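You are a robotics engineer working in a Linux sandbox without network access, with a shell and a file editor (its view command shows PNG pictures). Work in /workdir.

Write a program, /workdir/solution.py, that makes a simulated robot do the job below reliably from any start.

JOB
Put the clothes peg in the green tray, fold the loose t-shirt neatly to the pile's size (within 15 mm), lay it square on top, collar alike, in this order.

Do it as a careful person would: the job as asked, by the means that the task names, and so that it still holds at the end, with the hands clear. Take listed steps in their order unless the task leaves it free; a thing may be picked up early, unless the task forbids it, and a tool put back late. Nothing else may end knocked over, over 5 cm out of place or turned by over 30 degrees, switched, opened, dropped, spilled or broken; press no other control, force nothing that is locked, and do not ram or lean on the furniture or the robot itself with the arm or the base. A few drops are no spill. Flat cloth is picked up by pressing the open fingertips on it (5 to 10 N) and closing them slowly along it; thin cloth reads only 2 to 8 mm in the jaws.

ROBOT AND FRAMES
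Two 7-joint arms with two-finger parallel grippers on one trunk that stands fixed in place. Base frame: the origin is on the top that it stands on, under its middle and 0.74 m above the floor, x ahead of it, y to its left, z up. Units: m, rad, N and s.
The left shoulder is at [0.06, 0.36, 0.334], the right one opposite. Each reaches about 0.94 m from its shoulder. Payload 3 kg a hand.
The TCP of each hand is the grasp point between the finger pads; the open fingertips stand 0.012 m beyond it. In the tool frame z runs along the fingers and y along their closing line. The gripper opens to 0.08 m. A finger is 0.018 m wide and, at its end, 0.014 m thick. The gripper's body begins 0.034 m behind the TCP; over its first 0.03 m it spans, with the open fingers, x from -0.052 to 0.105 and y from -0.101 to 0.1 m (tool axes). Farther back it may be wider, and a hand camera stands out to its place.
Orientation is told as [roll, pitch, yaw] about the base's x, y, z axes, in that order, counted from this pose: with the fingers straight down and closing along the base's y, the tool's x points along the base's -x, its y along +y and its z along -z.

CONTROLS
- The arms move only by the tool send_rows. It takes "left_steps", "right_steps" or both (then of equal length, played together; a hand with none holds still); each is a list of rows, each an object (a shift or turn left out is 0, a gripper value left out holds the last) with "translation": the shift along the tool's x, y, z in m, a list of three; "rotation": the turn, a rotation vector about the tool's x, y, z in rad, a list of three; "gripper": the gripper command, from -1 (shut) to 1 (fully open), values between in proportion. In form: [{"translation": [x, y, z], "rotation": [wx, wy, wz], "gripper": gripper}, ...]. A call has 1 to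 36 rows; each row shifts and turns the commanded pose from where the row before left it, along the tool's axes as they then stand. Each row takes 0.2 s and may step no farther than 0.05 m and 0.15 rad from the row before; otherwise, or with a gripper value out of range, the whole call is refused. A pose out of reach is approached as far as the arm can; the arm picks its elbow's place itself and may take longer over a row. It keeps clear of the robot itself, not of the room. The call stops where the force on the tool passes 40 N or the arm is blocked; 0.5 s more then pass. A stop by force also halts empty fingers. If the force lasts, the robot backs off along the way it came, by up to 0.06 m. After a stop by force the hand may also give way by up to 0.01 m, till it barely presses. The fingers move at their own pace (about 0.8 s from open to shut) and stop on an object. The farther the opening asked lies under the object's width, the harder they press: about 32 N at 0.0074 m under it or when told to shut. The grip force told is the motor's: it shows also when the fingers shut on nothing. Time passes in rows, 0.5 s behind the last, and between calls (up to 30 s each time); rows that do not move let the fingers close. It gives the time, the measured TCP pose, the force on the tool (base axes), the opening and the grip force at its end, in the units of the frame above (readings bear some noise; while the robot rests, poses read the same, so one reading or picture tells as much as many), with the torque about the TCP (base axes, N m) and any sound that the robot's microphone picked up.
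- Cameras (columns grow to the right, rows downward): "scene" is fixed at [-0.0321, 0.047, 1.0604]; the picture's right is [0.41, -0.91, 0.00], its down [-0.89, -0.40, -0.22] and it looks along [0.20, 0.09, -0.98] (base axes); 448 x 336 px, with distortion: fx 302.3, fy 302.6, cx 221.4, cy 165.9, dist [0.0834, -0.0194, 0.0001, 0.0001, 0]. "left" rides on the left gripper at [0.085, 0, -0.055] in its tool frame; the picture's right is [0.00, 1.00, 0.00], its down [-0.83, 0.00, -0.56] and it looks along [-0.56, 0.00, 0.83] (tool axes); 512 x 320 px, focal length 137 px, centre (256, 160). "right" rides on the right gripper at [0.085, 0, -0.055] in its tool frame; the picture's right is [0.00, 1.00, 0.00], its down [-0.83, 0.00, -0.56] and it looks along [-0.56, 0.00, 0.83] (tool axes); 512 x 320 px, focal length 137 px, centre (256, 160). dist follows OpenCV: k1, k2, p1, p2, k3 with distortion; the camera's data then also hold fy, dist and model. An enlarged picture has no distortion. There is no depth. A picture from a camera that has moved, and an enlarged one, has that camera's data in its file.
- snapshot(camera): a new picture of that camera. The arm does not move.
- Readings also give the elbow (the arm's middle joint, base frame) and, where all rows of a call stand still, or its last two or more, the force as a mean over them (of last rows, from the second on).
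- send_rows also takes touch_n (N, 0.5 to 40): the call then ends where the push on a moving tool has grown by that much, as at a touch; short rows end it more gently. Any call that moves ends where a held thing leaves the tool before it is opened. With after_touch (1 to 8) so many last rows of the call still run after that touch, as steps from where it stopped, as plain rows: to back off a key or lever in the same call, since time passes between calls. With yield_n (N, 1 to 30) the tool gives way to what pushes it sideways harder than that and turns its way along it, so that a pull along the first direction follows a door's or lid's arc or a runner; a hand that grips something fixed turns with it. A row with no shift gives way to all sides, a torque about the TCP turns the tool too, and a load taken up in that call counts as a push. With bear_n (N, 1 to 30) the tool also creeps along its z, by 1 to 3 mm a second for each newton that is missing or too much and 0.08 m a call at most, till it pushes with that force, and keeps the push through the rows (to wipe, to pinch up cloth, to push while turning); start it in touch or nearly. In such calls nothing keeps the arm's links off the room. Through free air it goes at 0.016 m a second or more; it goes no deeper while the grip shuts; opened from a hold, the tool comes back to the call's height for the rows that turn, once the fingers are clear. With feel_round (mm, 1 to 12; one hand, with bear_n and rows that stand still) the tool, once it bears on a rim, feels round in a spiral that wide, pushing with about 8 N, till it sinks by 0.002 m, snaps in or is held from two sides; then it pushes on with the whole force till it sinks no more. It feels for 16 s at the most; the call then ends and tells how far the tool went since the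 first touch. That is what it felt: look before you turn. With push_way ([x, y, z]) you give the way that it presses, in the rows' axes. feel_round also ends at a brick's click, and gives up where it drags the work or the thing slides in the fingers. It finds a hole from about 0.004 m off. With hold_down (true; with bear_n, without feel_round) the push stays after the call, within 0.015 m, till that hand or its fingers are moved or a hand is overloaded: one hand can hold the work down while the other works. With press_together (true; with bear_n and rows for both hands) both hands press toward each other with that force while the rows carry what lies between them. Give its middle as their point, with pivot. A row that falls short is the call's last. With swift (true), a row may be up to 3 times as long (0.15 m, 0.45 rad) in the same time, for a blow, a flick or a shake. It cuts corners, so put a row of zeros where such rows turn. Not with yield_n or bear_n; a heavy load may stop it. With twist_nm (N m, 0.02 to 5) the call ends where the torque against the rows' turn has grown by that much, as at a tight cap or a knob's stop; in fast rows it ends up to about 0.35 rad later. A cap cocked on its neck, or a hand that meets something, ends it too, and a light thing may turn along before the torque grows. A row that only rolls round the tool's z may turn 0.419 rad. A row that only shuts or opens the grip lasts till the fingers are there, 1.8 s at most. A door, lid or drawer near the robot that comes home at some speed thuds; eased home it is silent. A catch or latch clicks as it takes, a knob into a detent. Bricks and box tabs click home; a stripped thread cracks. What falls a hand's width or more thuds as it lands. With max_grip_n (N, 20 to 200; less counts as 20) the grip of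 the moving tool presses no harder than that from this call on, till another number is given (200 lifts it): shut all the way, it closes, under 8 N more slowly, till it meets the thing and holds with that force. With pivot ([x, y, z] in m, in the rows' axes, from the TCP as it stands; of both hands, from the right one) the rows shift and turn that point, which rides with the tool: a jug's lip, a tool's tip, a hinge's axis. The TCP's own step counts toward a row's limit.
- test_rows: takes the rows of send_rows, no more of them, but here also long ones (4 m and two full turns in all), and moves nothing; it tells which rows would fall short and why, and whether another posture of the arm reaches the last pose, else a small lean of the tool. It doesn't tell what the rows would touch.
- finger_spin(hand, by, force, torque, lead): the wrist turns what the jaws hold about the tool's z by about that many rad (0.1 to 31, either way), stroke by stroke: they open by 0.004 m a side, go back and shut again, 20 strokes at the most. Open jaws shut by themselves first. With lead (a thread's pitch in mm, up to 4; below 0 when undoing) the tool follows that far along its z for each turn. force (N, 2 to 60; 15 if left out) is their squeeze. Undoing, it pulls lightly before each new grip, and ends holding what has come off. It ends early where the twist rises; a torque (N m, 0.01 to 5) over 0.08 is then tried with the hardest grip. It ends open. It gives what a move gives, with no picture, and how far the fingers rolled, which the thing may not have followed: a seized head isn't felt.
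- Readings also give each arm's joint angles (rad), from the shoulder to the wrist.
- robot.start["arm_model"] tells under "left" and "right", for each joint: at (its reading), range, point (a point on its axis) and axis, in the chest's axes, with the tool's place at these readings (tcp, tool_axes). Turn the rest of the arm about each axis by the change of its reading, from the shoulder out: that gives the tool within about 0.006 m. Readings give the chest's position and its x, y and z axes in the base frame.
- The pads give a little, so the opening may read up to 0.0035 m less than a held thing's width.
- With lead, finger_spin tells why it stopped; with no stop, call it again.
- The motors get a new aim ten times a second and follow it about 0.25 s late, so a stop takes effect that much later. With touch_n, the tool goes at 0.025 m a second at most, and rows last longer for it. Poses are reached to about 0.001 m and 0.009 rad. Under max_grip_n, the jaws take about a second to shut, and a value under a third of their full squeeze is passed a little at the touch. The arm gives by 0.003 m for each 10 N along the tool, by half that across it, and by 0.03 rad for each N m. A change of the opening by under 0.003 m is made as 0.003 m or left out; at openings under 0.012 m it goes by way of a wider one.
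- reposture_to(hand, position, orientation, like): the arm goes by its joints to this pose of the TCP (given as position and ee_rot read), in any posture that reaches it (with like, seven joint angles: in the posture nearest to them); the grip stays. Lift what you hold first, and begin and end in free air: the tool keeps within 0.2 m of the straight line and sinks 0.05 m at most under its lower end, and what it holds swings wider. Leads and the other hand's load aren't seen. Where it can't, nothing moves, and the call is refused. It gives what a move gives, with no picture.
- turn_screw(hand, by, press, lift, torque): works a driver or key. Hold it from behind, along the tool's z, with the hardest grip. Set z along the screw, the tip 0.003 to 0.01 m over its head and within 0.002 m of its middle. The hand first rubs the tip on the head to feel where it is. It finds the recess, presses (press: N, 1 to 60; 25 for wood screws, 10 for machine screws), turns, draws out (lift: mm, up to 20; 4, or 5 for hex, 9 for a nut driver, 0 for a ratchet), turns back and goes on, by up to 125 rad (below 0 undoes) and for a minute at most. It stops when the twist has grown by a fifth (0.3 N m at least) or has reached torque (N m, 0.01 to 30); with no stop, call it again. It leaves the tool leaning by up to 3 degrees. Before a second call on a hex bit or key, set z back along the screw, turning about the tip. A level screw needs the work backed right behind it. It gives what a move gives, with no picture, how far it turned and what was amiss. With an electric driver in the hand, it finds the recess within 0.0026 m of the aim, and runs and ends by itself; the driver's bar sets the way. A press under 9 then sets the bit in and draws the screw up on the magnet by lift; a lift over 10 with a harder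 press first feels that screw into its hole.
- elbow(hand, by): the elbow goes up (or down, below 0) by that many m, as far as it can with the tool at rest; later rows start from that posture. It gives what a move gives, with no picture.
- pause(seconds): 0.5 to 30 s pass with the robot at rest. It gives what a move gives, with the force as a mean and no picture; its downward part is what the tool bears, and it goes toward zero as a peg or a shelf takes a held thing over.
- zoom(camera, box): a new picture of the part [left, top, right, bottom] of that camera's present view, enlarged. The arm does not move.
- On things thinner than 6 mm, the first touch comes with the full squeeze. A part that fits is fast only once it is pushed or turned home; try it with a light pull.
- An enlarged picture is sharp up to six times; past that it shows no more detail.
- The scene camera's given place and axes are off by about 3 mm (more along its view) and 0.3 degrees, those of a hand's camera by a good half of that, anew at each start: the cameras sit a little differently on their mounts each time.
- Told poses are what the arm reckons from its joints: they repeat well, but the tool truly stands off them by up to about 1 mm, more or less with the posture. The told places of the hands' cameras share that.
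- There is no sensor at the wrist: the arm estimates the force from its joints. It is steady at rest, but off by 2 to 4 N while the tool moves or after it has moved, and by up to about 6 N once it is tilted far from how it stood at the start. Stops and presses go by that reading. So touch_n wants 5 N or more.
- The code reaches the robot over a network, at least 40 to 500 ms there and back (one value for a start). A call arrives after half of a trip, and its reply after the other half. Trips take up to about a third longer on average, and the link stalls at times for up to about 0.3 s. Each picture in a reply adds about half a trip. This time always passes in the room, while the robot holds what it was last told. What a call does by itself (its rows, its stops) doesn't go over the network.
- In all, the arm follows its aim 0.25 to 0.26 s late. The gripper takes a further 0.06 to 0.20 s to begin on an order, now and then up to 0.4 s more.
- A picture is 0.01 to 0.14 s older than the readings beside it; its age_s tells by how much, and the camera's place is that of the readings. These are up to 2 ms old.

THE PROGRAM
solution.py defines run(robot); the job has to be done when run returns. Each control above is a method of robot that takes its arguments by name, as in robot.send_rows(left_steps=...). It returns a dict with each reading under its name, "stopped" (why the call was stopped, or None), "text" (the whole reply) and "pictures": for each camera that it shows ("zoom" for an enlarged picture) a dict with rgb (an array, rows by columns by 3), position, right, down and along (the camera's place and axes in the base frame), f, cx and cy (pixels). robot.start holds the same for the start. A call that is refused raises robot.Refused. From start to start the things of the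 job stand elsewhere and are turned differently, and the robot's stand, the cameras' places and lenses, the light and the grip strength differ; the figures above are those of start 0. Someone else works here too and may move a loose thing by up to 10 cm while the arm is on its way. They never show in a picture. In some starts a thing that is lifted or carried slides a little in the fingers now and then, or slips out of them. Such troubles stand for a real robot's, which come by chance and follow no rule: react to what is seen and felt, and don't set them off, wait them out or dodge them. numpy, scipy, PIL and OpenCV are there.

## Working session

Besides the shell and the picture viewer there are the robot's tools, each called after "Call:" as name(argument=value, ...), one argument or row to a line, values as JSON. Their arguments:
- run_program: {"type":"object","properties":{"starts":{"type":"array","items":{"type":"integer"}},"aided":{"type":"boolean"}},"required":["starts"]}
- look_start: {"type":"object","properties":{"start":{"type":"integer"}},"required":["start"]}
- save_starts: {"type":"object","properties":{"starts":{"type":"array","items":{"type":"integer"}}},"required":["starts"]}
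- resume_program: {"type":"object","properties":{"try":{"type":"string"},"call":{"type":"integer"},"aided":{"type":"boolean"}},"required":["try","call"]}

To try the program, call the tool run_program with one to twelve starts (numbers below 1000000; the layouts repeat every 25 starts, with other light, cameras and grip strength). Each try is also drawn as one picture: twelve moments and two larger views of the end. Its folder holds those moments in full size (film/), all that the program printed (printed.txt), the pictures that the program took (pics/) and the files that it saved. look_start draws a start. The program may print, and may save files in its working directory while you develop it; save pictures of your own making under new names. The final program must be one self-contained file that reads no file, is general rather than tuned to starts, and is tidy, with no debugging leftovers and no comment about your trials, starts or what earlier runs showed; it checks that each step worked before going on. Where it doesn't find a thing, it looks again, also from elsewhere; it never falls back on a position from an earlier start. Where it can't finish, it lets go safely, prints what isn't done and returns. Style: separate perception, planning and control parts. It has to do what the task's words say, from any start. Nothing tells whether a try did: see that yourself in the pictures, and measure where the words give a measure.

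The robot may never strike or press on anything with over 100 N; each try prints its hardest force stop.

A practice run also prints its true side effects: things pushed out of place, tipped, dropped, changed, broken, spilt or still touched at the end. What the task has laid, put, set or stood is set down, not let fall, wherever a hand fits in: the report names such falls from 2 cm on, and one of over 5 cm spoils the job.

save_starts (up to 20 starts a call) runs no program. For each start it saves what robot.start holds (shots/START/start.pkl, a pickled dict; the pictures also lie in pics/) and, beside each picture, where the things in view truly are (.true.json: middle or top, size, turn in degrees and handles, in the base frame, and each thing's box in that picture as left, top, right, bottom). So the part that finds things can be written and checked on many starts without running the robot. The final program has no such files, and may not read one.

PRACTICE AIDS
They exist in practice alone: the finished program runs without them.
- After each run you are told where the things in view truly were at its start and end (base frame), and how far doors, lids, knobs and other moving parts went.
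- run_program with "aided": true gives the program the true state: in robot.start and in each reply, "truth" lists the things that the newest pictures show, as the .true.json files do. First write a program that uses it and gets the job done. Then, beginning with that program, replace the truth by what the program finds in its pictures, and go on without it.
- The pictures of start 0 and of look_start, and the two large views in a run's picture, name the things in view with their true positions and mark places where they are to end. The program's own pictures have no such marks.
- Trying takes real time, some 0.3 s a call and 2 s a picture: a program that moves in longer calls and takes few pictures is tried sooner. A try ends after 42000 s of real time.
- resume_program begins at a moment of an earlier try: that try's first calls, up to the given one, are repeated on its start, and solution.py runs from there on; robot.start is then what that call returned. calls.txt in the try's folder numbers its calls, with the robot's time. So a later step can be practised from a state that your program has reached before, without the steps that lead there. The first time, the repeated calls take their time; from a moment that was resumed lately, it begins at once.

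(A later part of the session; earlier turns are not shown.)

```bash
cd /workdir; cat src/70_job.py; cat dev/hooks.py
```

```text
# ================================================================ the job

LOAD_HEIGHT, STACKING_LOSS, STACK_TOLERANCE = 0.03, 0.005, 0.0135
SIDE_SPRING_BACK = np.array([(0.008, 0.0), (0.007, 0.0055)])  # of each side fold, at the hem and at the sleeve


class Job:
    def __init__(self, robot):
        chest = np.array(robot.start["chest position"])
        self.planner = ArmPlanner({hand: Arm(hand, robot.start["arm_model"][hand], chest) for hand in HANDS}, None)
        self.robot, self.hands = robot, Hands(robot, self.planner)
        self.undone = ["put the peg in the tray", "fold the t-shirt neatly and lay it on the pile"]
        self.shirt_spot = self.work_spot = self.workplace = self.held = self.tray_home = None
        self.load = 0.0

    @property
    def room(self):
        return self.planner.room

    def do(self):
        self.survey()
        self.put_peg_in_tray()
        del self.undone[0]
        for tolerance in (0.012, 0.012, 0.012, 0.013, 0.015, 0.025):
            if self.attempt(self.fold_and_stack, tolerance):
                del self.undone[0]
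                return
        raise Trouble("the t-shirt did not come out neat")

    def attempt(self, step, *arguments):
        """Runs a step. If it goes wrong, sets down what is held and returns None."""
        try:
            return step(*arguments)
        except Trouble:
            self.hands.set_down(self.work_spot)
            return None

    # ---------------------------------------------------------------- finding things

    def look_round(self):
        """Pictures to all sides, taken by rolling the wrists; an elbow that stands back is first brought forward."""
        pictures = []
        for hand in HANDS:
            if self.hands.joints()[hand][1] < -0.5:
                self.hands.play({hand: [self.hands.pose(hand) + [0.07, 0, 0, 0, 0, 0]]}, step=0.015)
            for roll in (1.3, -0.8, -2.85):
                if self.hands.reposture(hand, np.r_[self.hands.joints()[hand][:6], roll]):
                    pictures.append(self.hands.call("snapshot", camera=hand)["pictures"][hand])
        return pictures

    def search_spots(self):
        """Places from which the table in reach can be searched."""
        spots = area_points(Box(self.room.table.centre, self.room.table.angle, self.room.table.size - 0.4), 0.3)
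        spots = spots[np.max([self.room.ease(hand, spots) for hand in HANDS], 0) > -0.05]
        return list(spots[np.argsort(dist(spots, (0.35, 0.0)))])

    def views(self, spots, radius):
        """Goes to one spot after another and gives each that a hand can get over with its picture."""
        for spot in spots:
            with contextlib.suppress(NoRoom):
                yield spot, self.hands.look(spot, radius)

    def survey(self):
        pictures = list(self.robot.start["pictures"].values()) + self.look_round()
        further = None
        while True:
            survey = Survey(pictures)
            table = survey.table()
            tray_spot, spots = survey.tray_spot(table), survey.cloth_spots(table)
            rough = Box(np.mean(spots or [WORK_AREA.centre], 0), 0.0, (0.2, 0.2), PILE_HEIGHT)
            self.planner.room = Room(table, rough, rough, [])
            if tray_spot is not None and len(spots) == 2 and self.identify(table, tray_spot, spots, pictures):
                return
            further = further or self.views(self.search_spots(), 0.4)
            _, picture = next(further, (None, None))
            if picture is None:
                raise Trouble("the tray, the pile and the loose t-shirt were not all found")
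            pictures.append(picture)

    def identify(self, table, tray_spot, spots, pictures):
        """Looks closely at the tray and at the two patches of cloth, of which the squarer one is the pile."""
        close = [picture for _, picture in self.views((*spots, tray_spot), 0.26)]
        pictures += close
        if len(close) < 3:
            return False
        tray = find_tray(close[2], tray_spot)
        boxes = [find_pile(picture, spot) for picture, spot in zip(close, spots)]
        which = int(boxes[1][1] > boxes[0][1])
        pile, fill = boxes[which]
        if tray is None or fill < 0.83:
            return False
        self.shirt_spot = spots[1 - which]
        known = [tray, pile, around(self.shirt_spot, 0.22)]
        self.planner.room = Room(table, pile, tray, Survey(pictures).other_things(table, known))
        self.work_spot = spread_places(self.room, 1, False).best()[0][0].world([0.16, 0])
        return True

    def see_shirt(self, radius=0.31, z=0.004):
        """The loose shirt, whole if that can be."""
        cloth, spots = None, [self.shirt_spot, *self.search_spots()]
        for tries in range(len(spots)):
            spot = cloth.centre if cloth else spots[tries]
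            cloth = find_cloth(self.hands.look(spot, radius + 0.04 * tries), spot, self.room, z)
            if cloth and (cloth.whole or tries >= 2):
                self.shirt_spot = cloth.centre
                return cloth
        raise Trouble("the loose t-shirt was not found")

    def see_pile(self, expected):
        """Finds the pile again, whose size and whose collar's end are known."""
        for radius in (0.22, 0.3, 0.36):
            box, fill = find_pile(self.hands.look(expected.centre, radius), expected.centre, PILE_HEIGHT + self.load)
            if fill > 0.75:
                period = math.pi if box.size[0] > 1.1 * box.size[1] else math.pi / 2
                likely = expected.angle + 0.4 * wrap(self.room.pile.angle - expected.angle)
                self.room.pile = moved(expected, box.centre, likely + wrap(box.angle - likely, period))
                return box
        raise Trouble("the pile was not found again")

    # ---------------------------------------------------------------- the peg

    def peg_in(self, picture, spot, size):
        free = lambda points: (np.minimum(self.room.fixed_gap(points), self.room.pile.gap(points)) > 0.005) & (
            self.room.table.gap(points) < -0.01)
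        return find_peg(picture, around(spot, size), free)

    def peg_is_in_tray(self):
        picture = self.hands.look(self.room.tray.centre, 0.17)
        tray = self.room.tray = find_tray(picture, self.room.tray.centre) or self.room.tray
        peg = find_peg(picture, around(tray.centre, 0.25), lambda points: tray.gap(points) < -0.01, 0.004)
        return peg is not None and tray.gap(peg.corners()).max() < 0.004

    def put_peg_in_tray(self):
        for spot, picture in self.views(2 * [self.shirt_spot, self.work_spot, *self.search_spots()], 0.36):
            peg = self.peg_in(picture, spot, 0.75)
            if peg and self.attempt(self.move_peg, peg) and self.peg_is_in_tray():
                return
        if not self.peg_is_in_tray():
            raise Trouble("the peg was not found or could not be moved")

    def move_peg(self, peg):
        """Carries the peg to the tray or, if no hand reaches both, to where the other hand can take it over."""
        try:
            return self.carry_peg(peg, self.room.tray)
        except NoRoom:
            self.carry_peg(peg, handover_place(self.room, self.see_shirt()))
            return False

    def carry_peg(self, peg, place):
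        hands = self.hands
        for _ in range(4):
            move, route, idle = self.planner.choose(peg_moves(self.planner, peg, place), enough=0.004)
            (hand, path), aimed = next(iter(route.items())), peg
            hands.hover(route, idle)
            picture = hands.picture(hand, aimed.centre, 0.15)
            peg = self.peg_in(picture, aimed.centre, 0.14) or self.peg_in(picture, aimed.centre, 0.32)
            if peg is None:
                return False
            if dist(peg.centre, aimed.centre) < 0.012 and abs(wrap(peg.angle - aimed.angle, math.pi)) < 0.2:
                break
        path[:4, :2] += peg.centre - aimed.centre
        if not hands.descend(route, 0.034, touch_n=12) or hands.shut({hand: 0.0}) or hands.opening(hand) > 0.025:
            hands.set_opening([hand], 0.04)
            raise Trouble("the fingers got no hold of the peg")
        hands.carry({hand: path[3:5]}, move.step)
        if place is self.room.tray:
            self.room.tray = find_tray(hands.picture(hand, place.centre, 0.2), place.centre) or place
            path[4:, :2] += self.room.tray.centre - place.centre
            path[4:, 5] += np.clip(wrap(self.room.tray.angle - place.angle, math.pi), -0.5, 0.5)
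        hands.carry({hand: [raised(path[5], path[5, 2] + 0.04)]}, move.step)
        hands.play({hand: [path[5]]}, step=0.01, touch_n=6)
        hands.let_go(move, route)
        return True

    # ---------------------------------------------------------------- making room

    def see_tray(self, expected):
        self.room.tray = find_tray(self.hands.look(expected.centre, 0.22), expected.centre) or self.room.tray
        return self.room.tray

    def slide_tray(self, goal):
        """Slides the tray to a goal. Returns whether it is there."""
        tray = self.see_tray(self.room.tray)
        for _ in range(4):
            if dist(tray.centre, goal.centre) < 0.015 and abs(wrap(tray.angle - goal.angle, math.pi)) < 0.2:
                return True
            self.hands.drag(*self.planner.choose(tray_moves(tray, goal))[1:], 0.045)
            tray = self.see_tray(goal)
        return False

    def slide_pile(self, *ways):
        """Slides the pile to a goal, each stroke in the first of the ways that is open. Returns whether it is there."""
        for _ in range(14):
            if ways[0].miss() < 1:
                break
            for sliding in ways:
                with contextlib.suppress(NoRoom):
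                    expected, route, idle = sliding.next_stroke()
                    if isinstance(sliding, Pushing):
                        self.hands.push(route, idle)
                    else:
                        self.hands.drag(route, idle, 0.075, self.load)
                    break
            else:
                break
            self.see_pile(expected)
        return ways[0].miss() < 1.3

    def drag_pile(self, goal, cloth):
        return self.slide_pile(Dragging(self.planner, goal, (0.012, 0.08), cloth))

    def return_pile(self):
        """Puts the pile back where it stood; pressing on a shirt that lies on it is the last resort."""
        if not self.load:
            return self.drag_pile(self.room.pile_home, self.see_shirt().outline)
        return self.slide_pile(*[way(self.planner, self.room.pile_home, (0.024, 0.24)) for way in (Pushing, Dragging)])

    def make_room(self):
        if self.load and not any(self.attempt(self.take_off_pile) for _ in range(3)):
            raise Trouble("the t-shirt could not be taken off the pile again")
        cloth = self.see_shirt(0.26)
        aside = None if self.tray_home else tray_parking_place(self.room, cloth)
        if aside:
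            self.tray_home = self.see_tray(self.room.tray)
            self.attempt(self.slide_tray, aside)
        self.attempt(self.drag_pile, parking_place(self.room, cloth.outline), cloth.outline)
        self.workplace = Workplace(self.planner)

    def check_pile(self):
        """Looks where the pile is. If somebody has moved it, it belongs there from now on."""
        old = self.room.pile
        self.see_pile(old)
        if dist(self.room.pile.centre, old.centre) > 0.04 > dist(old.centre, self.room.pile_home.centre):
            self.room.pile_home = self.room.pile

    # ---------------------------------------------------------------- spreading the shirt

    def hang_frames(self, near):
        order = sorted(HANDS, key=lambda hand: -dist(SHOULDER[hand], self.room.pile_home.centre))
        return {hand: hang_places(self.room, hand, near).best()[0][0] for hand in order}

    def hang(self, moves):
        """Lifts the shirt with one hand and lets its end trail on the table. Returns that hand."""
        move, route = self.hands.take(moves, enough=0.0)
        (holder, path), = self.hands.refit(move, route).items()
        self.hands.carry({holder: path[:-2]}, move.step)
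        return holder

    def take_off_pile(self):
        """Lifts the shirt off the pile, by a part that lies beside it if there is one, and puts it on the table."""
        pile, frames = self.room.pile, self.hang_frames(self.work_spot)
        beside = find_cloth(self.hands.look(pile.centre, 0.36), pile.centre, self.room)
        if beside and beside.size > 0.012:
            grips = [pinch_pose(self.room, corner, 0.0) for corner in fresh_corners(beside, [pile.centre])]
        else:
            grips = [pose(pile.world([0.06, across]), pile.height + PINCH_HEIGHT + 0.005, pile.angle) for across in (0.06, -0.06)]
        self.hang(hang_move(hand, grip, frames[hand]) for grip in grips for hand in frames)
        self.load, self.shirt_spot = 0.0, self.work_spot
        self.hands.set_down(self.work_spot)
        return True

    def hang_and_spread(self, cloth, failures):
        """Lets the shirt hang from a corner, takes its lowest point with the other hand and lays it out between them."""
        frames = self.hang_frames(self.workplace.spreading[0][0].centre)
        corners = fresh_corners(cloth, self.held or [cloth.centre])
        holder = self.hang(hang_move(hand, pinch_pose(self.room, corner, turn), frames[hand])
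                           for corner in corners[failures % len(corners):] + corners for hand in frames
                           for turn in PINCH_TURNS if self.room.ease(hand, corner.point) > -0.06)
        spot = frames[holder].world([0.06, 0])
        tail = find_cloth(self.hands.look(spot, 0.19, holder), spot, self.room)
        if tail is None:
            raise Trouble("the t-shirt did not hang from the hand")
        held, tip = self.hands.pose(holder), tail_corner(tail, direction(frames[holder].angle))
        grips = [{holder: held, OTHER[holder]: pinch_pose(self.room, tip, turn)} for turn in PINCH_TURNS]
        self.spread(grips, dist(tip.point, held[:2]) + held[2] - 0.03, staying=self.hands.joints([holder]))
        return "hung"

    def spread(self, grips, span, **choice):
        moves = (spread_move(two, span, *place) for two in grips for place in self.workplace.spreading)
        self.note_landing(self.hands.handle(moves, **choice))

    def note_landing(self, move):
        self.shirt_spot, self.held = move.landing_spot(), [path[-1, :2] for path in move.paths.values()]

    def spread_by(self, corners):
        """Takes two corners of the lying shirt and lays it out between them."""
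        pairs = sorted(itertools.permutations(corners), key=lambda two: -self.room.pair_ease(two[0].point, two[1].point))
        grips = [{hand: pinch_pose(self.room, corner, turn) for hand, corner, turn in zip(HANDS, pairs[0], turns)}
                 for turns in itertools.product(PINCH_TURNS, repeat=2)]
        self.spread(grips, dist(corners[0].point, corners[1].point) + 0.02)
< truncated lines 293-354 >
... flat, width):
        """Folds both sides of the flat shirt in; the second makes up for the first. Returns the strip."""
        first, second = width / 2 - SIDE_SPRING_BACK
        shape = self.fold(flat, side_fold_moves(self.room, flat, 1, first), (SHIRT_LENGTH / 2, -0.04), 0.28, 0.004)
        misses = np.array([shape.edge(1, *part).mean() for part in ((0.015, 0.05), (0.31, 0.38))]) - first
        if np.abs(misses).max() > 0.025:
            raise Trouble("the first side was not folded in straight")
        moves = side_fold_moves(self.room, shape, -1, np.where(misses > 0, (0.6, 0.8), (0.4, 0.6)) * misses - second)
        return self.fold(shape, moves, (SHIRT_LENGTH / 2, 0), 0.26, 0.008).centred(0.03, 0.36)

    def fold_across(self, strip, length):
        """Folds the strip's collar end over. Returns the folded shirt, face up and measured from its fold."""
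        folded = self.fold(strip, cross_fold_moves(strip, length), (0.08, 0), 0.2, 0.014)
        fold = folded.at(np.median(folded.end(1, -0.07, 0.07)), 0)
        return Shape(folded.outline, fold, folded.frame.angle + math.pi).centred(0.03, 0.17)

    def stack(self, package):
        """Lays the folded shirt on the pile, which is first slid up to it."""
        self.check_pile()
        if not self.drag_pile(stacking_place(package, self.room.pile), package.outline):
            raise Trouble("the pile could not be brought to the folded t-shirt")
        move, route = self.hands.take(3 * stack_moves(package, self.room.pile), enough=0.005)
        self.load = LOAD_HEIGHT
        self.hands.lay(move, route)

    def fold_and_stack(self, tolerance):
        self.make_room()
        length, width = np.minimum(self.room.pile.size, LARGEST_FOLD)
        strip = self.fold_sides(self.lay_flat(), width - 0.005)
        if strip_fault(strip, width) > tolerance:
            raise Trouble("the sides were not folded in neatly")
        package = self.fold_across(strip, length + STACKING_LOSS)
        if package_fault(package, length + STACKING_LOSS, width) > tolerance:
            raise Trouble("the t-shirt was not folded across neatly")
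        self.stack(package)
        fault = stack_fault(self.hands.look(self.room.pile.centre, 0.24, highest=0.24), self.room.pile)
        self.attempt(self.return_pile)
        return fault < STACK_TOLERANCE

    def finish(self):
        """Lets go of everything and puts the pile and the tray back where they were."""
        if self.work_spot is not None:
            self.hands.set_down(self.work_spot)
            if not any(self.attempt(self.return_pile) for _ in range(2)):
                print("Not done: put the pile back in its place.")
            if self.tray_home and not any(self.attempt(self.slide_tray, self.tray_home) for _ in range(2)):
                print("Not done: put the tray back in its place.")


def run(robot):
    job = Job(robot)
    try:
        job.do()
    except Trouble as trouble:
        print(f"Not done: {', '.join(job.undone)} ({trouble}).")
    job.finish()


# ---- dev hooks
import os, sys, time, pickle, traceback, copy
CAP=145; LOG=open('log.txt','w'); CALLS=open('calllog.txt','w'); T0=time.time(); STATE={'n':0,'truth':None,'looks':[]}
np.set_printoptions(precision=3,suppress=True,linewidth=200)
def startno(): return int(os.getcwd().split('start')[-1].split('_')[0])
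def log(*a):
    for f in (LOG,CALLS): print(f"[{STATE['n']} {(time.time()-T0)/60:.0f}m]",*a,file=f,flush=True)
def truth_of(r,name):
    return [t for t in (r.get('truth') or []) if isinstance(t,dict) and t.get('name')==name]
class LogRobot:
    def __init__(s,r): s.r=r; s.start=r.start; s.Refused=r.Refused; s.t=time.process_time()
    def __getattr__(s,name):
        def call(**k):
            if time.time()-T0>60*CAP: raise TimeoutError
            t=time.time(); cpu=time.process_time()-s.t
            try: r=getattr(s.r,name)(**k)
            except s.r.Refused as e:
                log(f'{name} REFUSED {str(e)[:200]}'); s.t=time.process_time(); raise
            STATE['n']+=1; s.t=time.process_time(); n=len(k.get('left_steps') or k.get('right_steps') or [])
            w=lambda *a:print(*a,file=CALLS,flush=True)
            w(f'#{STATE["n"]} {name} {k.get("hand") or k.get("camera") or n} cpu {cpu:.1f} real {time.time()-t:.1f}s t={r.get("time_s")}')
            if r.get('stopped') and 'as was asked' not in r['stopped']: log('STOPPED',name,r['stopped'])
            if 'left_position' in r:
                for h in HANDS:
                    if h==k.get('hand') or h+'_steps' in k: w(f'    {h} p={r.get(h+"_position")} rot={r.get(h+"_ee_rot")} F={r.get(h+"_force")} w={r.get(h+"_gripper_width")} g={r.get(h+"_grasp_force")} J={r[h+"_joint angles"]}')
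            extra=[l for l in r['text'].split('\n') if l and not l.startswith(('left_','right_','time_s','chest','left joints','right joints','taken','stops so far')) and 'times; it has' not in l]
            if extra: w('    TEXT',' | '.join(extra)[:400])
            if len(truth_of(r,'folded orange t-shirt'))==2: STATE['both']=sorted(truth_of(r,'folded orange t-shirt'),key=lambda c:c['centre'][2])
            for c in sorted(truth_of(r,'folded orange t-shirt'),key=lambda c:c['centre'][2])[-1:]:
                if c['centre'][2]>0.02: STATE['tp']=c
            for c in truth_of(r,'orange t-shirt')[:1]:
                STATE['truth']=c
                if name=='zoom': w('    TRUTH',c)
            return r
        return call
def brief(x):
    if isinstance(x,Box): return f'Box({x.centre},{math.degrees(x.angle):.0f},{x.size})'
    if isinstance(x,Cloth): return f'Cloth({x.centre},area {x.size:.3f},print {x.shows_print},whole {x.whole})'
    if isinstance(x,Shape): return f'Shape({brief(x.frame)})'
    if isinstance(x,np.ndarray) and x.size>8: return ''
    if isinstance(x,Corner): return f'Corner({x.point},{x.angle:.1f})'
    if isinstance(x,(list,tuple)): return '('+','.join(map(brief,x[:4]))+')'
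    if isinstance(x,dict) or callable(x) or isinstance(x,(Job,Hands,Room)) or hasattr(x,'__next__'): return ''
    if isinstance(x,Move): return 'Move'
    return f'{x:.3f}' if isinstance(x,float) else str(x)
def traced(f,enter=True):
    def g(*a,**k):
        if enter: log('>',f.__name__,*map(brief,a))
        try: r=f(*a,**k)
        except Trouble as e: log('!',f.__name__,e); raise
        if r is not None or not enter: log('<',f.__name__,brief(r))
        return r
    return g
for _n in 'carry_peg drag_pile hang_and_spread spread_by lay_by_hem fold_and_stack take_off_pile return_pile'.split(): setattr(Job,_n,traced(getattr(Job,_n)))
_sp=Job.see_pile
def see_pile(s,e):
    r=_sp(s,e); b=STATE.get('both')
    if b: log('shear',((np.array(b[1]['centre'][:2])-b[0]['centre'][:2])@turn_2d(s.room.pile.angle)*1000).round(),round(wrap(b[1]['yaw']-b[0]['yaw'],90)),'miss',round(dist(r.centre,e.centre)*1000),round(math.degrees(wrap(s.room.pile.angle-e.angle))))
    return r
Job.see_pile=see_pile
for _n in 'see_pile peg_is_in_tray peg_in lay_flat'.split(): setattr(Job,_n,traced(getattr(Job,_n),False))
_way=Sliding.way; _ns=Sliding.next_stroke
def _w(s,*a): r=_way(s,*a); STATE['way']=r; STATE['ways']+=1; return r
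def _nxt(s):
    STATE['ways']=0; t=time.process_time()
    try: r=_ns(s)
    except NoRoom: log('NO WAY',STATE['ways'],s.place(s.room.pile),s.place(s.goal)); raise
    log('way',STATE['ways'],'%.1fs'%(time.process_time()-t),list(r[1]),(s.places[STATE['way']]*[1000,1000,57.3]).round().astype(int).tolist()); return r
Sliding.way=_w; Sliding.next_stroke=_nxt
Hands.set_down=traced(Hands.set_down); Workplace.rehearsed=traced(Workplace.rehearsed,False)
for _n in 'parking_place strip_fault package_fault stack_fault'.split(): globals()[_n]=traced(globals()[_n],False)
_find_cloth=find_cloth
def find_cloth(picture,spot,room,z=0.004):
    c=_find_cloth(picture,spot,room,z); job=STATE['job']
    STATE['looks'].append(dict(n=STATE['n'],spot=spot,z=z,truth=STATE['truth'],boxes={k:vars(getattr(room,k)).copy() for k in ('table','pile','pile_home','tray')},others=[vars(b) for b in room.others],work_spot=job.work_spot,stage=sys._getframe(2).f_code.co_name))
    pickle.dump(STATE['looks'],open('looks.pkl','wb')); log('cloth',brief(c),'hem',c and brief(c.hem()))
    return c
_flat=lies_flat
def lies_flat(s,t):
    r=_flat(s,t); log('flat?',r,brief(s),'neck',np.array(s.neck()),'sides',np.array([[sd*s.edge(sd,*p).mean() for p in ((0.03,0.1),(0.1,0.2),(0.27,0.34))] for sd in (1,-1)]).ravel()); return r
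_route=ArmPlanner.route; _choose=ArmPlanner.choose
def why(s,joints,route):
    sp=s.rehearse(joints,{h:cut(p[None],steps_needed(route.values(),0.07,0.35)) for h,p in route.items()})[0]
    names=['wall','foot','pole','obase','base','low','under','limit']
    for t,n in zip(s.room.things(),['pile','tray']+['sign']*9): names+=[n]*(1+(t.height>0.08))
    names=[h[0]+'.'+n for h in [h for h in joints if h not in route]+list(route) if h in route for n in names+['reach']]+['arms']
    at=np.cumsum(steps_needed(route.values(),0.07,0.35))
    return ' '.join(f'{names[i]}@{np.searchsorted(at,sp[:,i].argmin())+1}/{len(at)}:{sp[:,i].min():.3f}' for i in np.argsort(sp.min(0))[:2] if sp[:,i].min()<0.008)
def _r(s,joints,*a,**k):
    r=_route(s,joints,*a,**k); STATE.setdefault('sp',[]).append(round(r[1],3))
    if r[1]<0.008: print('    route',sys._getframe(1).f_code.co_name,why(s,joints,r[0]),file=CALLS)
    return r
def _c(s,*a,**k):
    STATE['sp']=[]
    try: r=_choose(s,*a,**k)
    except Trouble: log('choose FAILED',STATE['sp']); raise
    log('choose',STATE['sp'][-6:],len(STATE['sp']),{h:(p[1,:2].round(3).tolist(),p[-2,:2].round(3).tolist()) for h,p in r[1].items()}); return r
ArmPlanner.route=_r; ArmPlanner.choose=_c
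_shut=Hands.shut
def _s(s,hands,*a):
    r=_shut(s,hands,*a); log('shut',{h:f'{s.opening(h)*1e4:.0f}/{s.force(h)[2]:.0f}N' for h in hands}); return r
Hands.shut=_s
def restore(job,path,n):
    L=[l for l in pickle.load(open(path+'/looks.pkl','rb')) if l['n']<=n][-1]; b={k:Box(**v) for k,v in L['boxes'].items()}
    room=job.planner.room=Room(b['table'],b['pile_home'],b['tray'],[Box(**v) for v in L['others']]); room.pile=b['pile']
    job.work_spot=L['work_spot']; job.shirt_spot=L['spot']; STATE['n']=n; STATE['looks'].append(L)
def run(robot):
    if 'arm_model' not in robot.start: robot.start['arm_model']=pickle.load(open(f'/workdir/shots/{startno()%25}/start.pkl','rb'))['arm_model']
    robot=LogRobot(robot); job=STATE['job']=Job(robot)
    try: experiment(job)
    except (Trouble,robot.Refused) as e: log('GAVE UP',e); print('Not done',job.undone,e)
    except Exception: log(traceback.format_exc()); print('CRASH'); return
    job.finish(); log('END')
def experiment(job): job.do()
_move=Hands.move
def _m(s,paths,slack,**k):
    try: return _move(s,paths,slack,**k)
    except NoRoom:
        P={h:np.array([s.pose(h),*p]) for h,p in paths.items()}; c=steps_needed(P.values(),0.07,0.35)
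        sp=s.planner.rehearse(s.joints(),{h:cut(p[None],c) for h,p in P.items()})[0]; log('NOROOM',sp.min(0),sp.argmin(0),P); raise
Hands.move=_m
_transit=ArmPlanner.transit
def _t(s,joints,goals,barred,least):
    r=_transit(s,joints,goals,barred,least)
    if r is None:
        log('TRANSIT',least,{h:s.arms[h].pose_at(q) for h,q in joints.items()},{h:s.arms[h].pose_at(q) for h,q in goals.items()},len(barred)); pickle.dump((joints,goals),open('transit.pkl','wb'))
    return r
ArmPlanner.transit=_t
_go=Hands.go_to
def _g(s,goals):
    STATE.setdefault('gos',[]).append((s.joints(),goals)); pickle.dump(STATE['gos'],open('gos.pkl','wb')); return _go(s,goals)
Hands.go_to=_g
_rp=Hands.reposture
def _p(s,hand,posture):
    j=s.joints(); sp=s.planner.swing_spare(j,hand,posture) if s.planner.room else None; r=_rp(s,hand,posture)
    if not r: log('REPOSTURE failed',hand,np.array(sp),j['left'],j['right'],posture)
    return r
Hands.reposture=_p
def measure(shape,tag):
    n=shape.neck(); mm=lambda a:(np.array(a)*1000).round().astype(int)
    log(tag,brief(shape),'neck',mm(n),'ends',mm(shape.end(-1,-0.07,0.07)[::2]),mm(shape.end(1,-0.07,0.07)[::2]),'edges',mm(shape.edge(1,0.02,n[0]-0.04)),mm(shape.edge(-1,0.02,n[0]-0.04)))
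    t=STATE['truth']
    if t: log('  truth',mm(shape.frame.local(np.array(t['own_corners']+[t['neck']])[:,:2])).tolist(),'rect',mm(shape.frame.local(np.array(t['corners'])[:,:2])).tolist(),t['top_z'],t['lies_open'])
def on_pile(job,pile):
    pic=job.hands.look(pile.centre,0.18); t=STATE['truth']; mm=lambda a:(np.array(a)*1000).round().astype(int)
    if t: log('  final',mm(pile.local(np.array(t['own_corners']+[t['neck']])[:,:2])).tolist(),'rect',mm(pile.local(np.array(t['corners'])[:,:2])).tolist(),t['top_z'],t['lies_open'])
_see=Job.fold
def _ss(s,*a):
    r=_see(s,*a)
    try: measure(r,'shape')
    except Exception as e: log('measure',e)
    return r
Job.fold=_ss
_sf=stack_fault
def true_pile(pile):
    c=STATE.get('tp')
    return Box(c['centre'][:2],pile.angle+wrap(math.radians(c['yaw'])-pile.angle,math.pi/2),(0.229,0.189),0.042) if c else pile
def tr(pile,tag=''):
    if not STATE['truth']: return
    t=STATE['truth']; mm=lambda a:(np.array(a)*1000).round().astype(int).tolist(); loc=lambda P:mm(np.c_[pile.local(np.array(P)[:,:2]),np.array(P)[:,2]])
    log('  truth',tag,'bodies',[(mm(pile.local(c['centre'][:2])),round(math.degrees(wrap(math.radians(c['yaw'])-pile.angle,math.pi/2)),1)) for c in STATE.get('both',[])],'pts',loc(t['own_corners']+[t['neck']]),t['top_z'],t['lies_open'])
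def stack_fault(pic,pile):
    tr(pile)
    t=STATE['truth']; tp=true_pile(pile); mm=lambda a:(np.array(a)*1000).round().astype(int); STATE['looks'].append({**STATE['looks'][-1],'n':STATE['n'],'truth':t,'stage':'stack','spot':pile.centre,'z':0.056,'true_pile':vars(tp).copy(),'boxes':{**STATE['looks'][-1]['boxes'],'pile':vars(pile).copy()}}); pickle.dump(STATE['looks'],open('looks.pkl','wb'))
    if t: log('  final',mm(tp.local(np.array(t['own_corners']+[t['neck']])[:,:2])).tolist(),'z',mm(t['neck'][2]),'rect',mm(tp.local(np.array(t['corners'])[:,:2])).tolist(),t['top_z'],t['lies_open'],'pile err',mm(tp.local(pile.centre)),round(math.degrees(pile.angle-tp.angle),1))
    return _sf(pic,pile)
def peek(job,hand,spot,offset,z,yaw,r=0.08):
    p=pose(np.array(spot)+offset,z,yaw); job.hands.rise(); job.hands.go_to({OTHER[hand]:job.planner.park(OTHER[hand],np.array(spot)),hand:job.planner.arms[hand].posture(p)})
    return job.hands.picture(hand,np.array(spot),r)
def use_true_room(job):
    sys.path.insert(0,'/workdir/dev'); from truthroom import truth_room
    r=truth_room(startno()); a=heading(r['along'])
    table=Box(r['along']*(r['s0']+r['s1'])/2+r['back']*(r['front_t']+r['back_t']+0.015)/2,a,(r['s1']-r['s0'],r['back_t']+0.015-r['front_t']))
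    job.planner.room=Room(table,Box(r['pile']['centre'][:2],math.radians(r['pile']['yaw']+90),(0.229,0.189),0.042),Box(r['tray']['centre'][:2],math.radians(r['tray']['yaw']),(0.13,0.10),0.028),[Box(r['sign'],a,(0.21,0.117),0.134)])
    job.work_spot=job.shirt_spot=np.array(r['heap']['centre'][:2])
```

```bash
cd /workdir; sed -n 292,356p src/70_job.py; grep -n "STOPPED" runs/067_start403/log.txt; cat dev/cl.sh; cat dev/dg.sh
```

```text
        self.spread(grips, dist(corners[0].point, corners[1].point) + 0.02)
        return "spread"

    def lay_by_hem(self, hem, face_up, turns_left=2):
        """Lays the shirt face down by its hem where it can be folded, if need be after putting it down turned."""
        inward, holds = unit(left_of(hem[1] - hem[0])), self.workplace.laying_holds(hem, face_up)
        try:
            move, route = self.hands.take(hem_move(*grips, inward, frame, side) for grips, frame, side in 2 * holds)
        except NoRoom:
            if turns_left:
                return self.lay_by_hem(*self.turn_hem(hem, face_up), turns_left - 1)
            raise
        self.hands.lay(move, route)
        self.note_landing(move)
        return "laid"

    def turn_hem(self, hem, face_up):
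        """Puts the hem down where it can be taken anew. Returns it, and whether the face is now up."""
        options = self.workplace.turning_moves(hem, face_up)
        move = self.hands.handle(options)
        self.note_landing(move)
        expected, face_up = options[move]
        hem = hem_near(self.see_shirt(0.25), expected)
        if hem is None:
            raise Trouble("the hem did not stay where it was put")
        return hem, face_up

    def lay_flat(self):
        """Works the shirt till it lies flat and face down. Returns its shape."""
        done, self.held = [], None
        for _ in range(16):
            cloth, laid = self.see_shirt(), done[-1:] == ["laid"]
            hem = cloth.hem() or (hem_near(cloth, self.held) if laid else None)
            if hem and laid and not cloth.shows_print:
                if cloth.hem() and lies_flat(spread_shape(cloth, hem), 0.012 + 0.002 * done.count("uneven")):
                    return spread_shape(cloth, hem)
                done.append("uneven")
            since = list(itertools.takewhile(lambda step: step != "hung", reversed(done)))
            if hem and since[:1] == ["uneven"] and since.count("uneven") == 2:
                done.append(self.attempt(self.spread_by, outer_corners(cloth, spread_shape(cloth, hem))))
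            elif hem and len(since) < 12 and since.count(None) < 3:
                done.append(self.attempt(self.lay_by_hem, hem, cloth.shows_print))
            elif done and since in ([], ["spread"]) and cloth.size > UNFURLED_AREA:
                done.append(self.attempt(self.spread_by, sleeve_tips(cloth, self.held)))
            else:
                done.append(self.attempt(self.hang_and_spread, cloth, since.count(None)))
        raise Trouble("the t-shirt could not be laid flat")

    # ---------------------------------------------------------------- folding and stacking

    def fold(self, shape, moves, middle, radius, z):
        """Makes a fold and measures the shirt, now round that middle. A try that left it as it was is made again."""
        for _ in range(3):
            done = self.attempt(self.hands.handle, 2 * moves)
            self.shirt_spot = shape.at(*middle)
            cloth = self.see_shirt(radius, z)
            if done:
                return Shape(cloth.outline, shape.frame.centre, shape.frame.angle)
            if np.abs(cloth.depth(shape.outline)).max() > 0.02:
                break
        raise Trouble("a fold could not be made")

    def fold_sides(self, flat, width):
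        """Folds both sides of the flat shirt in; the second makes up for the first. Returns the strip."""
        first, second = width / 2 - SIDE_SPRING_BACK
80:[220 51m] STOPPED send_rows stopped in row 3 (left hand): the force on the tool passed its limit at 85 N (the readings are from after the stop); the commanded pose is now the measured one
# cl.sh RUN_start first last : compact calls
awk -v a=$2 -v b=$3 '/^#/{n=substr($1,2)+0} n>=a&&n<=b' /workdir/runs/$1/calllog.txt | grep -v 'TRUTH\|route \|TEXT stopped' | sed "s/ cpu.*real//; s/ t=.*//; s/  */ /g; s/, /,/g; s/; the commanded.*//; s/(the readings.*//; ${J:-s/J=.*//}" | cut -c1-${C:-170}
# dg.sh RUN : one-line digest per start
for d in /workdir/runs/$1_start*; do echo -n "${d##*start}: "; grep '> hang\|> spread_by\|> lay_by\|> fold_and\|_fault\|\] !\|take_off\|GAVE\|END\|Error\|STOPPED\|flat? True\|< return' $d/log.txt | sed 's/^\[[0-9]* \([0-9]*m\)\] /\1 /; s/^[0-9]*m > hang.*/h/; s/^[0-9]*m > spread.*/s/; s/^[0-9]*m > lay_by.*/l/; s/ > fold_and.*/ ROUND/; s/ flat? True.*/ FLAT/; s/^[0-9]*m < strip_fault 0.0/st/; s/^[0-9]*m < package_fault 0.0/pk/; s/< stack_fault /SF/; s/^[0-9]*m ! /!/; s/STOPPED.*hand): the/STOP/; s/; the comm.*//; s/(the read.*//; s/force on the tool passed its limit//; s/fold_and_stack the//; s/^[0-9]*m < return_pile/ret/' | cut -c1-44 | tr '\n' ',' ; echo; done
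```

```bash
cd /workdir; J=" " C=260 sh dev/cl.sh 067_start403 212 224; sed -n 70,86p runs/067_start403/log.txt | cut -c1-220; ls runs/067_start403/pics | grep png | sed -n 1,200p | tr '\n' ' '
```

```text
#212 send_rows 2 1.0s
 right p=[0.323,-0.1774,0.1996] rot=[-0.189,0.387,0.185] F=[1.1,1.0,-2.2] w=0.0351 g=0.0 J=[0.716,-0.22,-0.103,2.646,-0.038,1.143,0.422]
#213 reposture_to left 1.6s
 left p=[0.3805,0.1103,0.4787] rot=[0.0,0.243,-0.667] F=[-0.9,0.8,1.2] w=0.0348 g=0.1 J=[0.644,-0.316,0.016,1.995,0.002,1.707,-0.009]
#214 reposture_to right 1.9s
 right p=[0.4462,-0.5238,0.2997] rot=[0.003,0.002,-0.401] F=[1.9,2.2,-0.9] w=0.0351 g=0.2 J=[-0.396,-0.349,-0.005,2.529,0.002,0.962,-0.002]
#215 snapshot left 0.5s
#216 zoom left 0.5s
[216 49m] cloth Cloth([0.369 0.095],area 0.110,print False,whole True) hem ([0.361 0.322],[0.146 0.103])
[216 49m] > lay_by_hem ([0.361 0.322],[0.146 0.103]) False
[216 51m] < rehearsed ((Box([ 0.215 -0.075],50,[0. 0.]),1),(Box([ 0.253 -0.062],55,[0. 0.]),1))
[216 51m] choose [0.003,0.005,0.009] 3 {'left': ([0.366,0.293],[0.097,0.005]),'right': ([0.175,0.098],[0.314,-0.178])}
#217 reposture_to right 23.0s
 right p=[0.1735,0.0936,0.1271] rot=[0.417,-0.129,0.124] F=[2.5,0.2,1.2] w=0.0351 g=0.1 J=[0.984,0.171,0.333,2.749,0.047,-0.201,1.101]
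#218 reposture_to left 2.2s
 left p=[0.3611,0.2873,0.1252] rot=[-0.373,0.607,-2.735] F=[-0.6,-0.2,1.5] w=0.0348 g=0.1 J=[-0.026,-0.187,0.511,2.937,-1.168,0.668,-1.086]
#219 send_rows 5 1.4s
 left p=[0.3624,0.2903,0.0534] rot=[0.0,0.407,-2.574] F=[-1.6,-0.7,2.4] w=0.0318 g=0.0 J=[-0.215,0.138,0.356,2.827,-1.983,0.333,-0.49]
 right p=[0.1768,0.0984,0.0539] rot=[0.003,0.171,0.187] F=[1.2,1.2,1.0] w=0.0321 g=0.1 J=[0.759,0.424,0.485,2.419,-0.105,0.429,1.127]
#220 send_rows 3 8.7s
[220 51m] STOPPED send_rows stopped in row 3 (left hand): the force on the tool passed its limit at 85 N 
 left p=[0.3557,0.3033,0.0249] rot=[-0.014,0.311,-2.561] F=[-3.2,0.9,11.0] w=0.0321 g=0.4 J=[-0.255,0.271,0.305,2.777,-2.047,0.304,-0.494]
 right p=[0.1746,0.1131,0.0171] rot=[0.0,0.26,0.225] F=[1.4,2.1,0.9] w=0.0321 g=0.0 J=[0.749,0.581,0.485,2.309,-0.103,0.461,1.052]
[220 51m] ! lay_by_hem the fingers did not get down to the shirt
[220 51m] > set_down [0.363 0.117]
#221 send_rows 1 16.6s
 left p=[0.3555,0.3035,0.0249] rot=[-0.016,0.309,-2.56] F=[-1.6,0.8,2.2] w=0.0351 g=0.1 J=[-0.253,0.269,0.305,2.777,-2.044,0.304,-0.497]
#222 send_rows 7 17.4s
 left p=[0.5049,0.3032,0.1997] rot=[-0.009,0.306,-2.56] F=[-0.5,-1.5,2.1] w=0.0351 g=0.1 J=[-0.024,-0.136,0.162,2.679,-0.476,0.41,-2.0]
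#223 send_rows 1 10.9s
 right p=[0.1747,0.113,0.0176] rot=[0.002,0.26,0.225] F=[1.7,2.0,-0.4] w=0.0351 g=0.1 J=[0.747,0.579,0.485,2.309,-0.103,0.461,1.052]
#224 send_rows 5 7.2s
 right p=[0.1729,0.113,0.1992] rot=[-0.002,0.105,0.222] F=[1.0,0.6,-2.6] w=0.0351 g=0.0 J=[0.644,0.051,0.668,2.388,0.087,0.766,1.028]
[193 44m] < hang_and_spread hung
[199 44m] cloth Cloth([0.408 0.073],area 0.096,print False,whole True) hem None
[199 44m] > spread_by  (Corner([ 0.289 -0.177],1.4),Corner([0.433 0.296],1.8))
[199 44m] choose [0.015] 1 {'left': ([0.431, 0.283], [0.664, 0.109]), 'right': ([0.293, -0.164], [0.319, -0.18])}
[204 45m] shut {'left': '30/3N', 'right': '42/3N'}
[210 49m] < spread_by spread
[216 49m] cloth Cloth([0.369 0.095],area 0.110,print False,whole True) hem ([0.361 0.322],[0.146 0.103])
[216 49m] > lay_by_hem  ([0.361 0.322],[0.146 0.103]) False
[216 51m] < rehearsed ((Box([ 0.215 -0.075],50,[0. 0.]),1),(Box([ 0.253 -0.062],55,[0. 0.]),1))
[216 51m] choose [0.003, 0.005, 0.009] 3 {'left': ([0.366, 0.293], [0.097, 0.005]), 'right': ([0.175, 0.098], [0.314, -0.178])}
[220 51m] STOPPED send_rows stopped in row 3 (left hand): the force on the tool passed its limit at 85 N (the readings are from after the stop); the commanded pose is now the measured one
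[220 51m] ! lay_by_hem the fingers did not get down to the shirt
[220 51m] > set_down  [0.363 0.117]
[228 52m] cloth Cloth([0.368 0.096],area 0.110,print False,whole True) hem ([0.361 0.323],[0.142 0.101])
[228 52m] > lay_by_hem  ([0.361 0.323],[0.142 0.101]) False
[228 52m] choose [0.002, 0.011] 2 {'left': ([0.366, 0.294], [0.128, 0.007]), 'right': ([0.171, 0.097], [0.36, -0.156])}
[233 53m] shut {'left': '30/7N', 'right': '27/7N'}
000_left.png 000_right.png 000_scene.png 002_left.png 005_left.png 007_left.png 010_right.png 012_right.png 015_right.png 019_left.png 020_zoom.png 024_left.png 025_zoom.png 027_left.png 028_zoom.png 031_left.png 032_zoom.png 035_left.png 036_zoom.png 042_left.png 043_zoom.png 052_left.png 053_zoom.png 055_left.png 056_zoom.png 066_left.png 067_zoom.png 071_left.png 072_zoom.png 083_left.png 084_zoom.png 103_left.png 104_zoom.png 125_left.png 126_zoom.png 147_left.png 148_zoom.png 165_left.png 166_zoom.png 170_left.png 171_zoom.png 173_left.png 174_zoom.png 184_left.png 185_zoom.png 201_left.png 202_zoom.png 214_left.png 215_zoom.png 232_left.png 233_zoom.png 251_left.png 252_zoom.png 264_left.png 265_zoom.png 284_left.png 285_zoom.png 304_left.png 305_zoom.png 323_left.png 324_zoom.png 344_left.png 345_zoom.png 365_left.png 366_zoom.png 384_left.png 385_zoom.png 388_left.png 389_zoom.png 397_left.png 398_zoom.png 405_left.png 406_zoom.png 414_left.png 415_zoom.png 429_left.png 430_zoom.png 439_left.png 440_zoom.png 448_left.png 449_zoom.png 458_left.png 459_zoom.png 467_left.png 468_zoom.png 478_left.png 479_zoom.png 
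```

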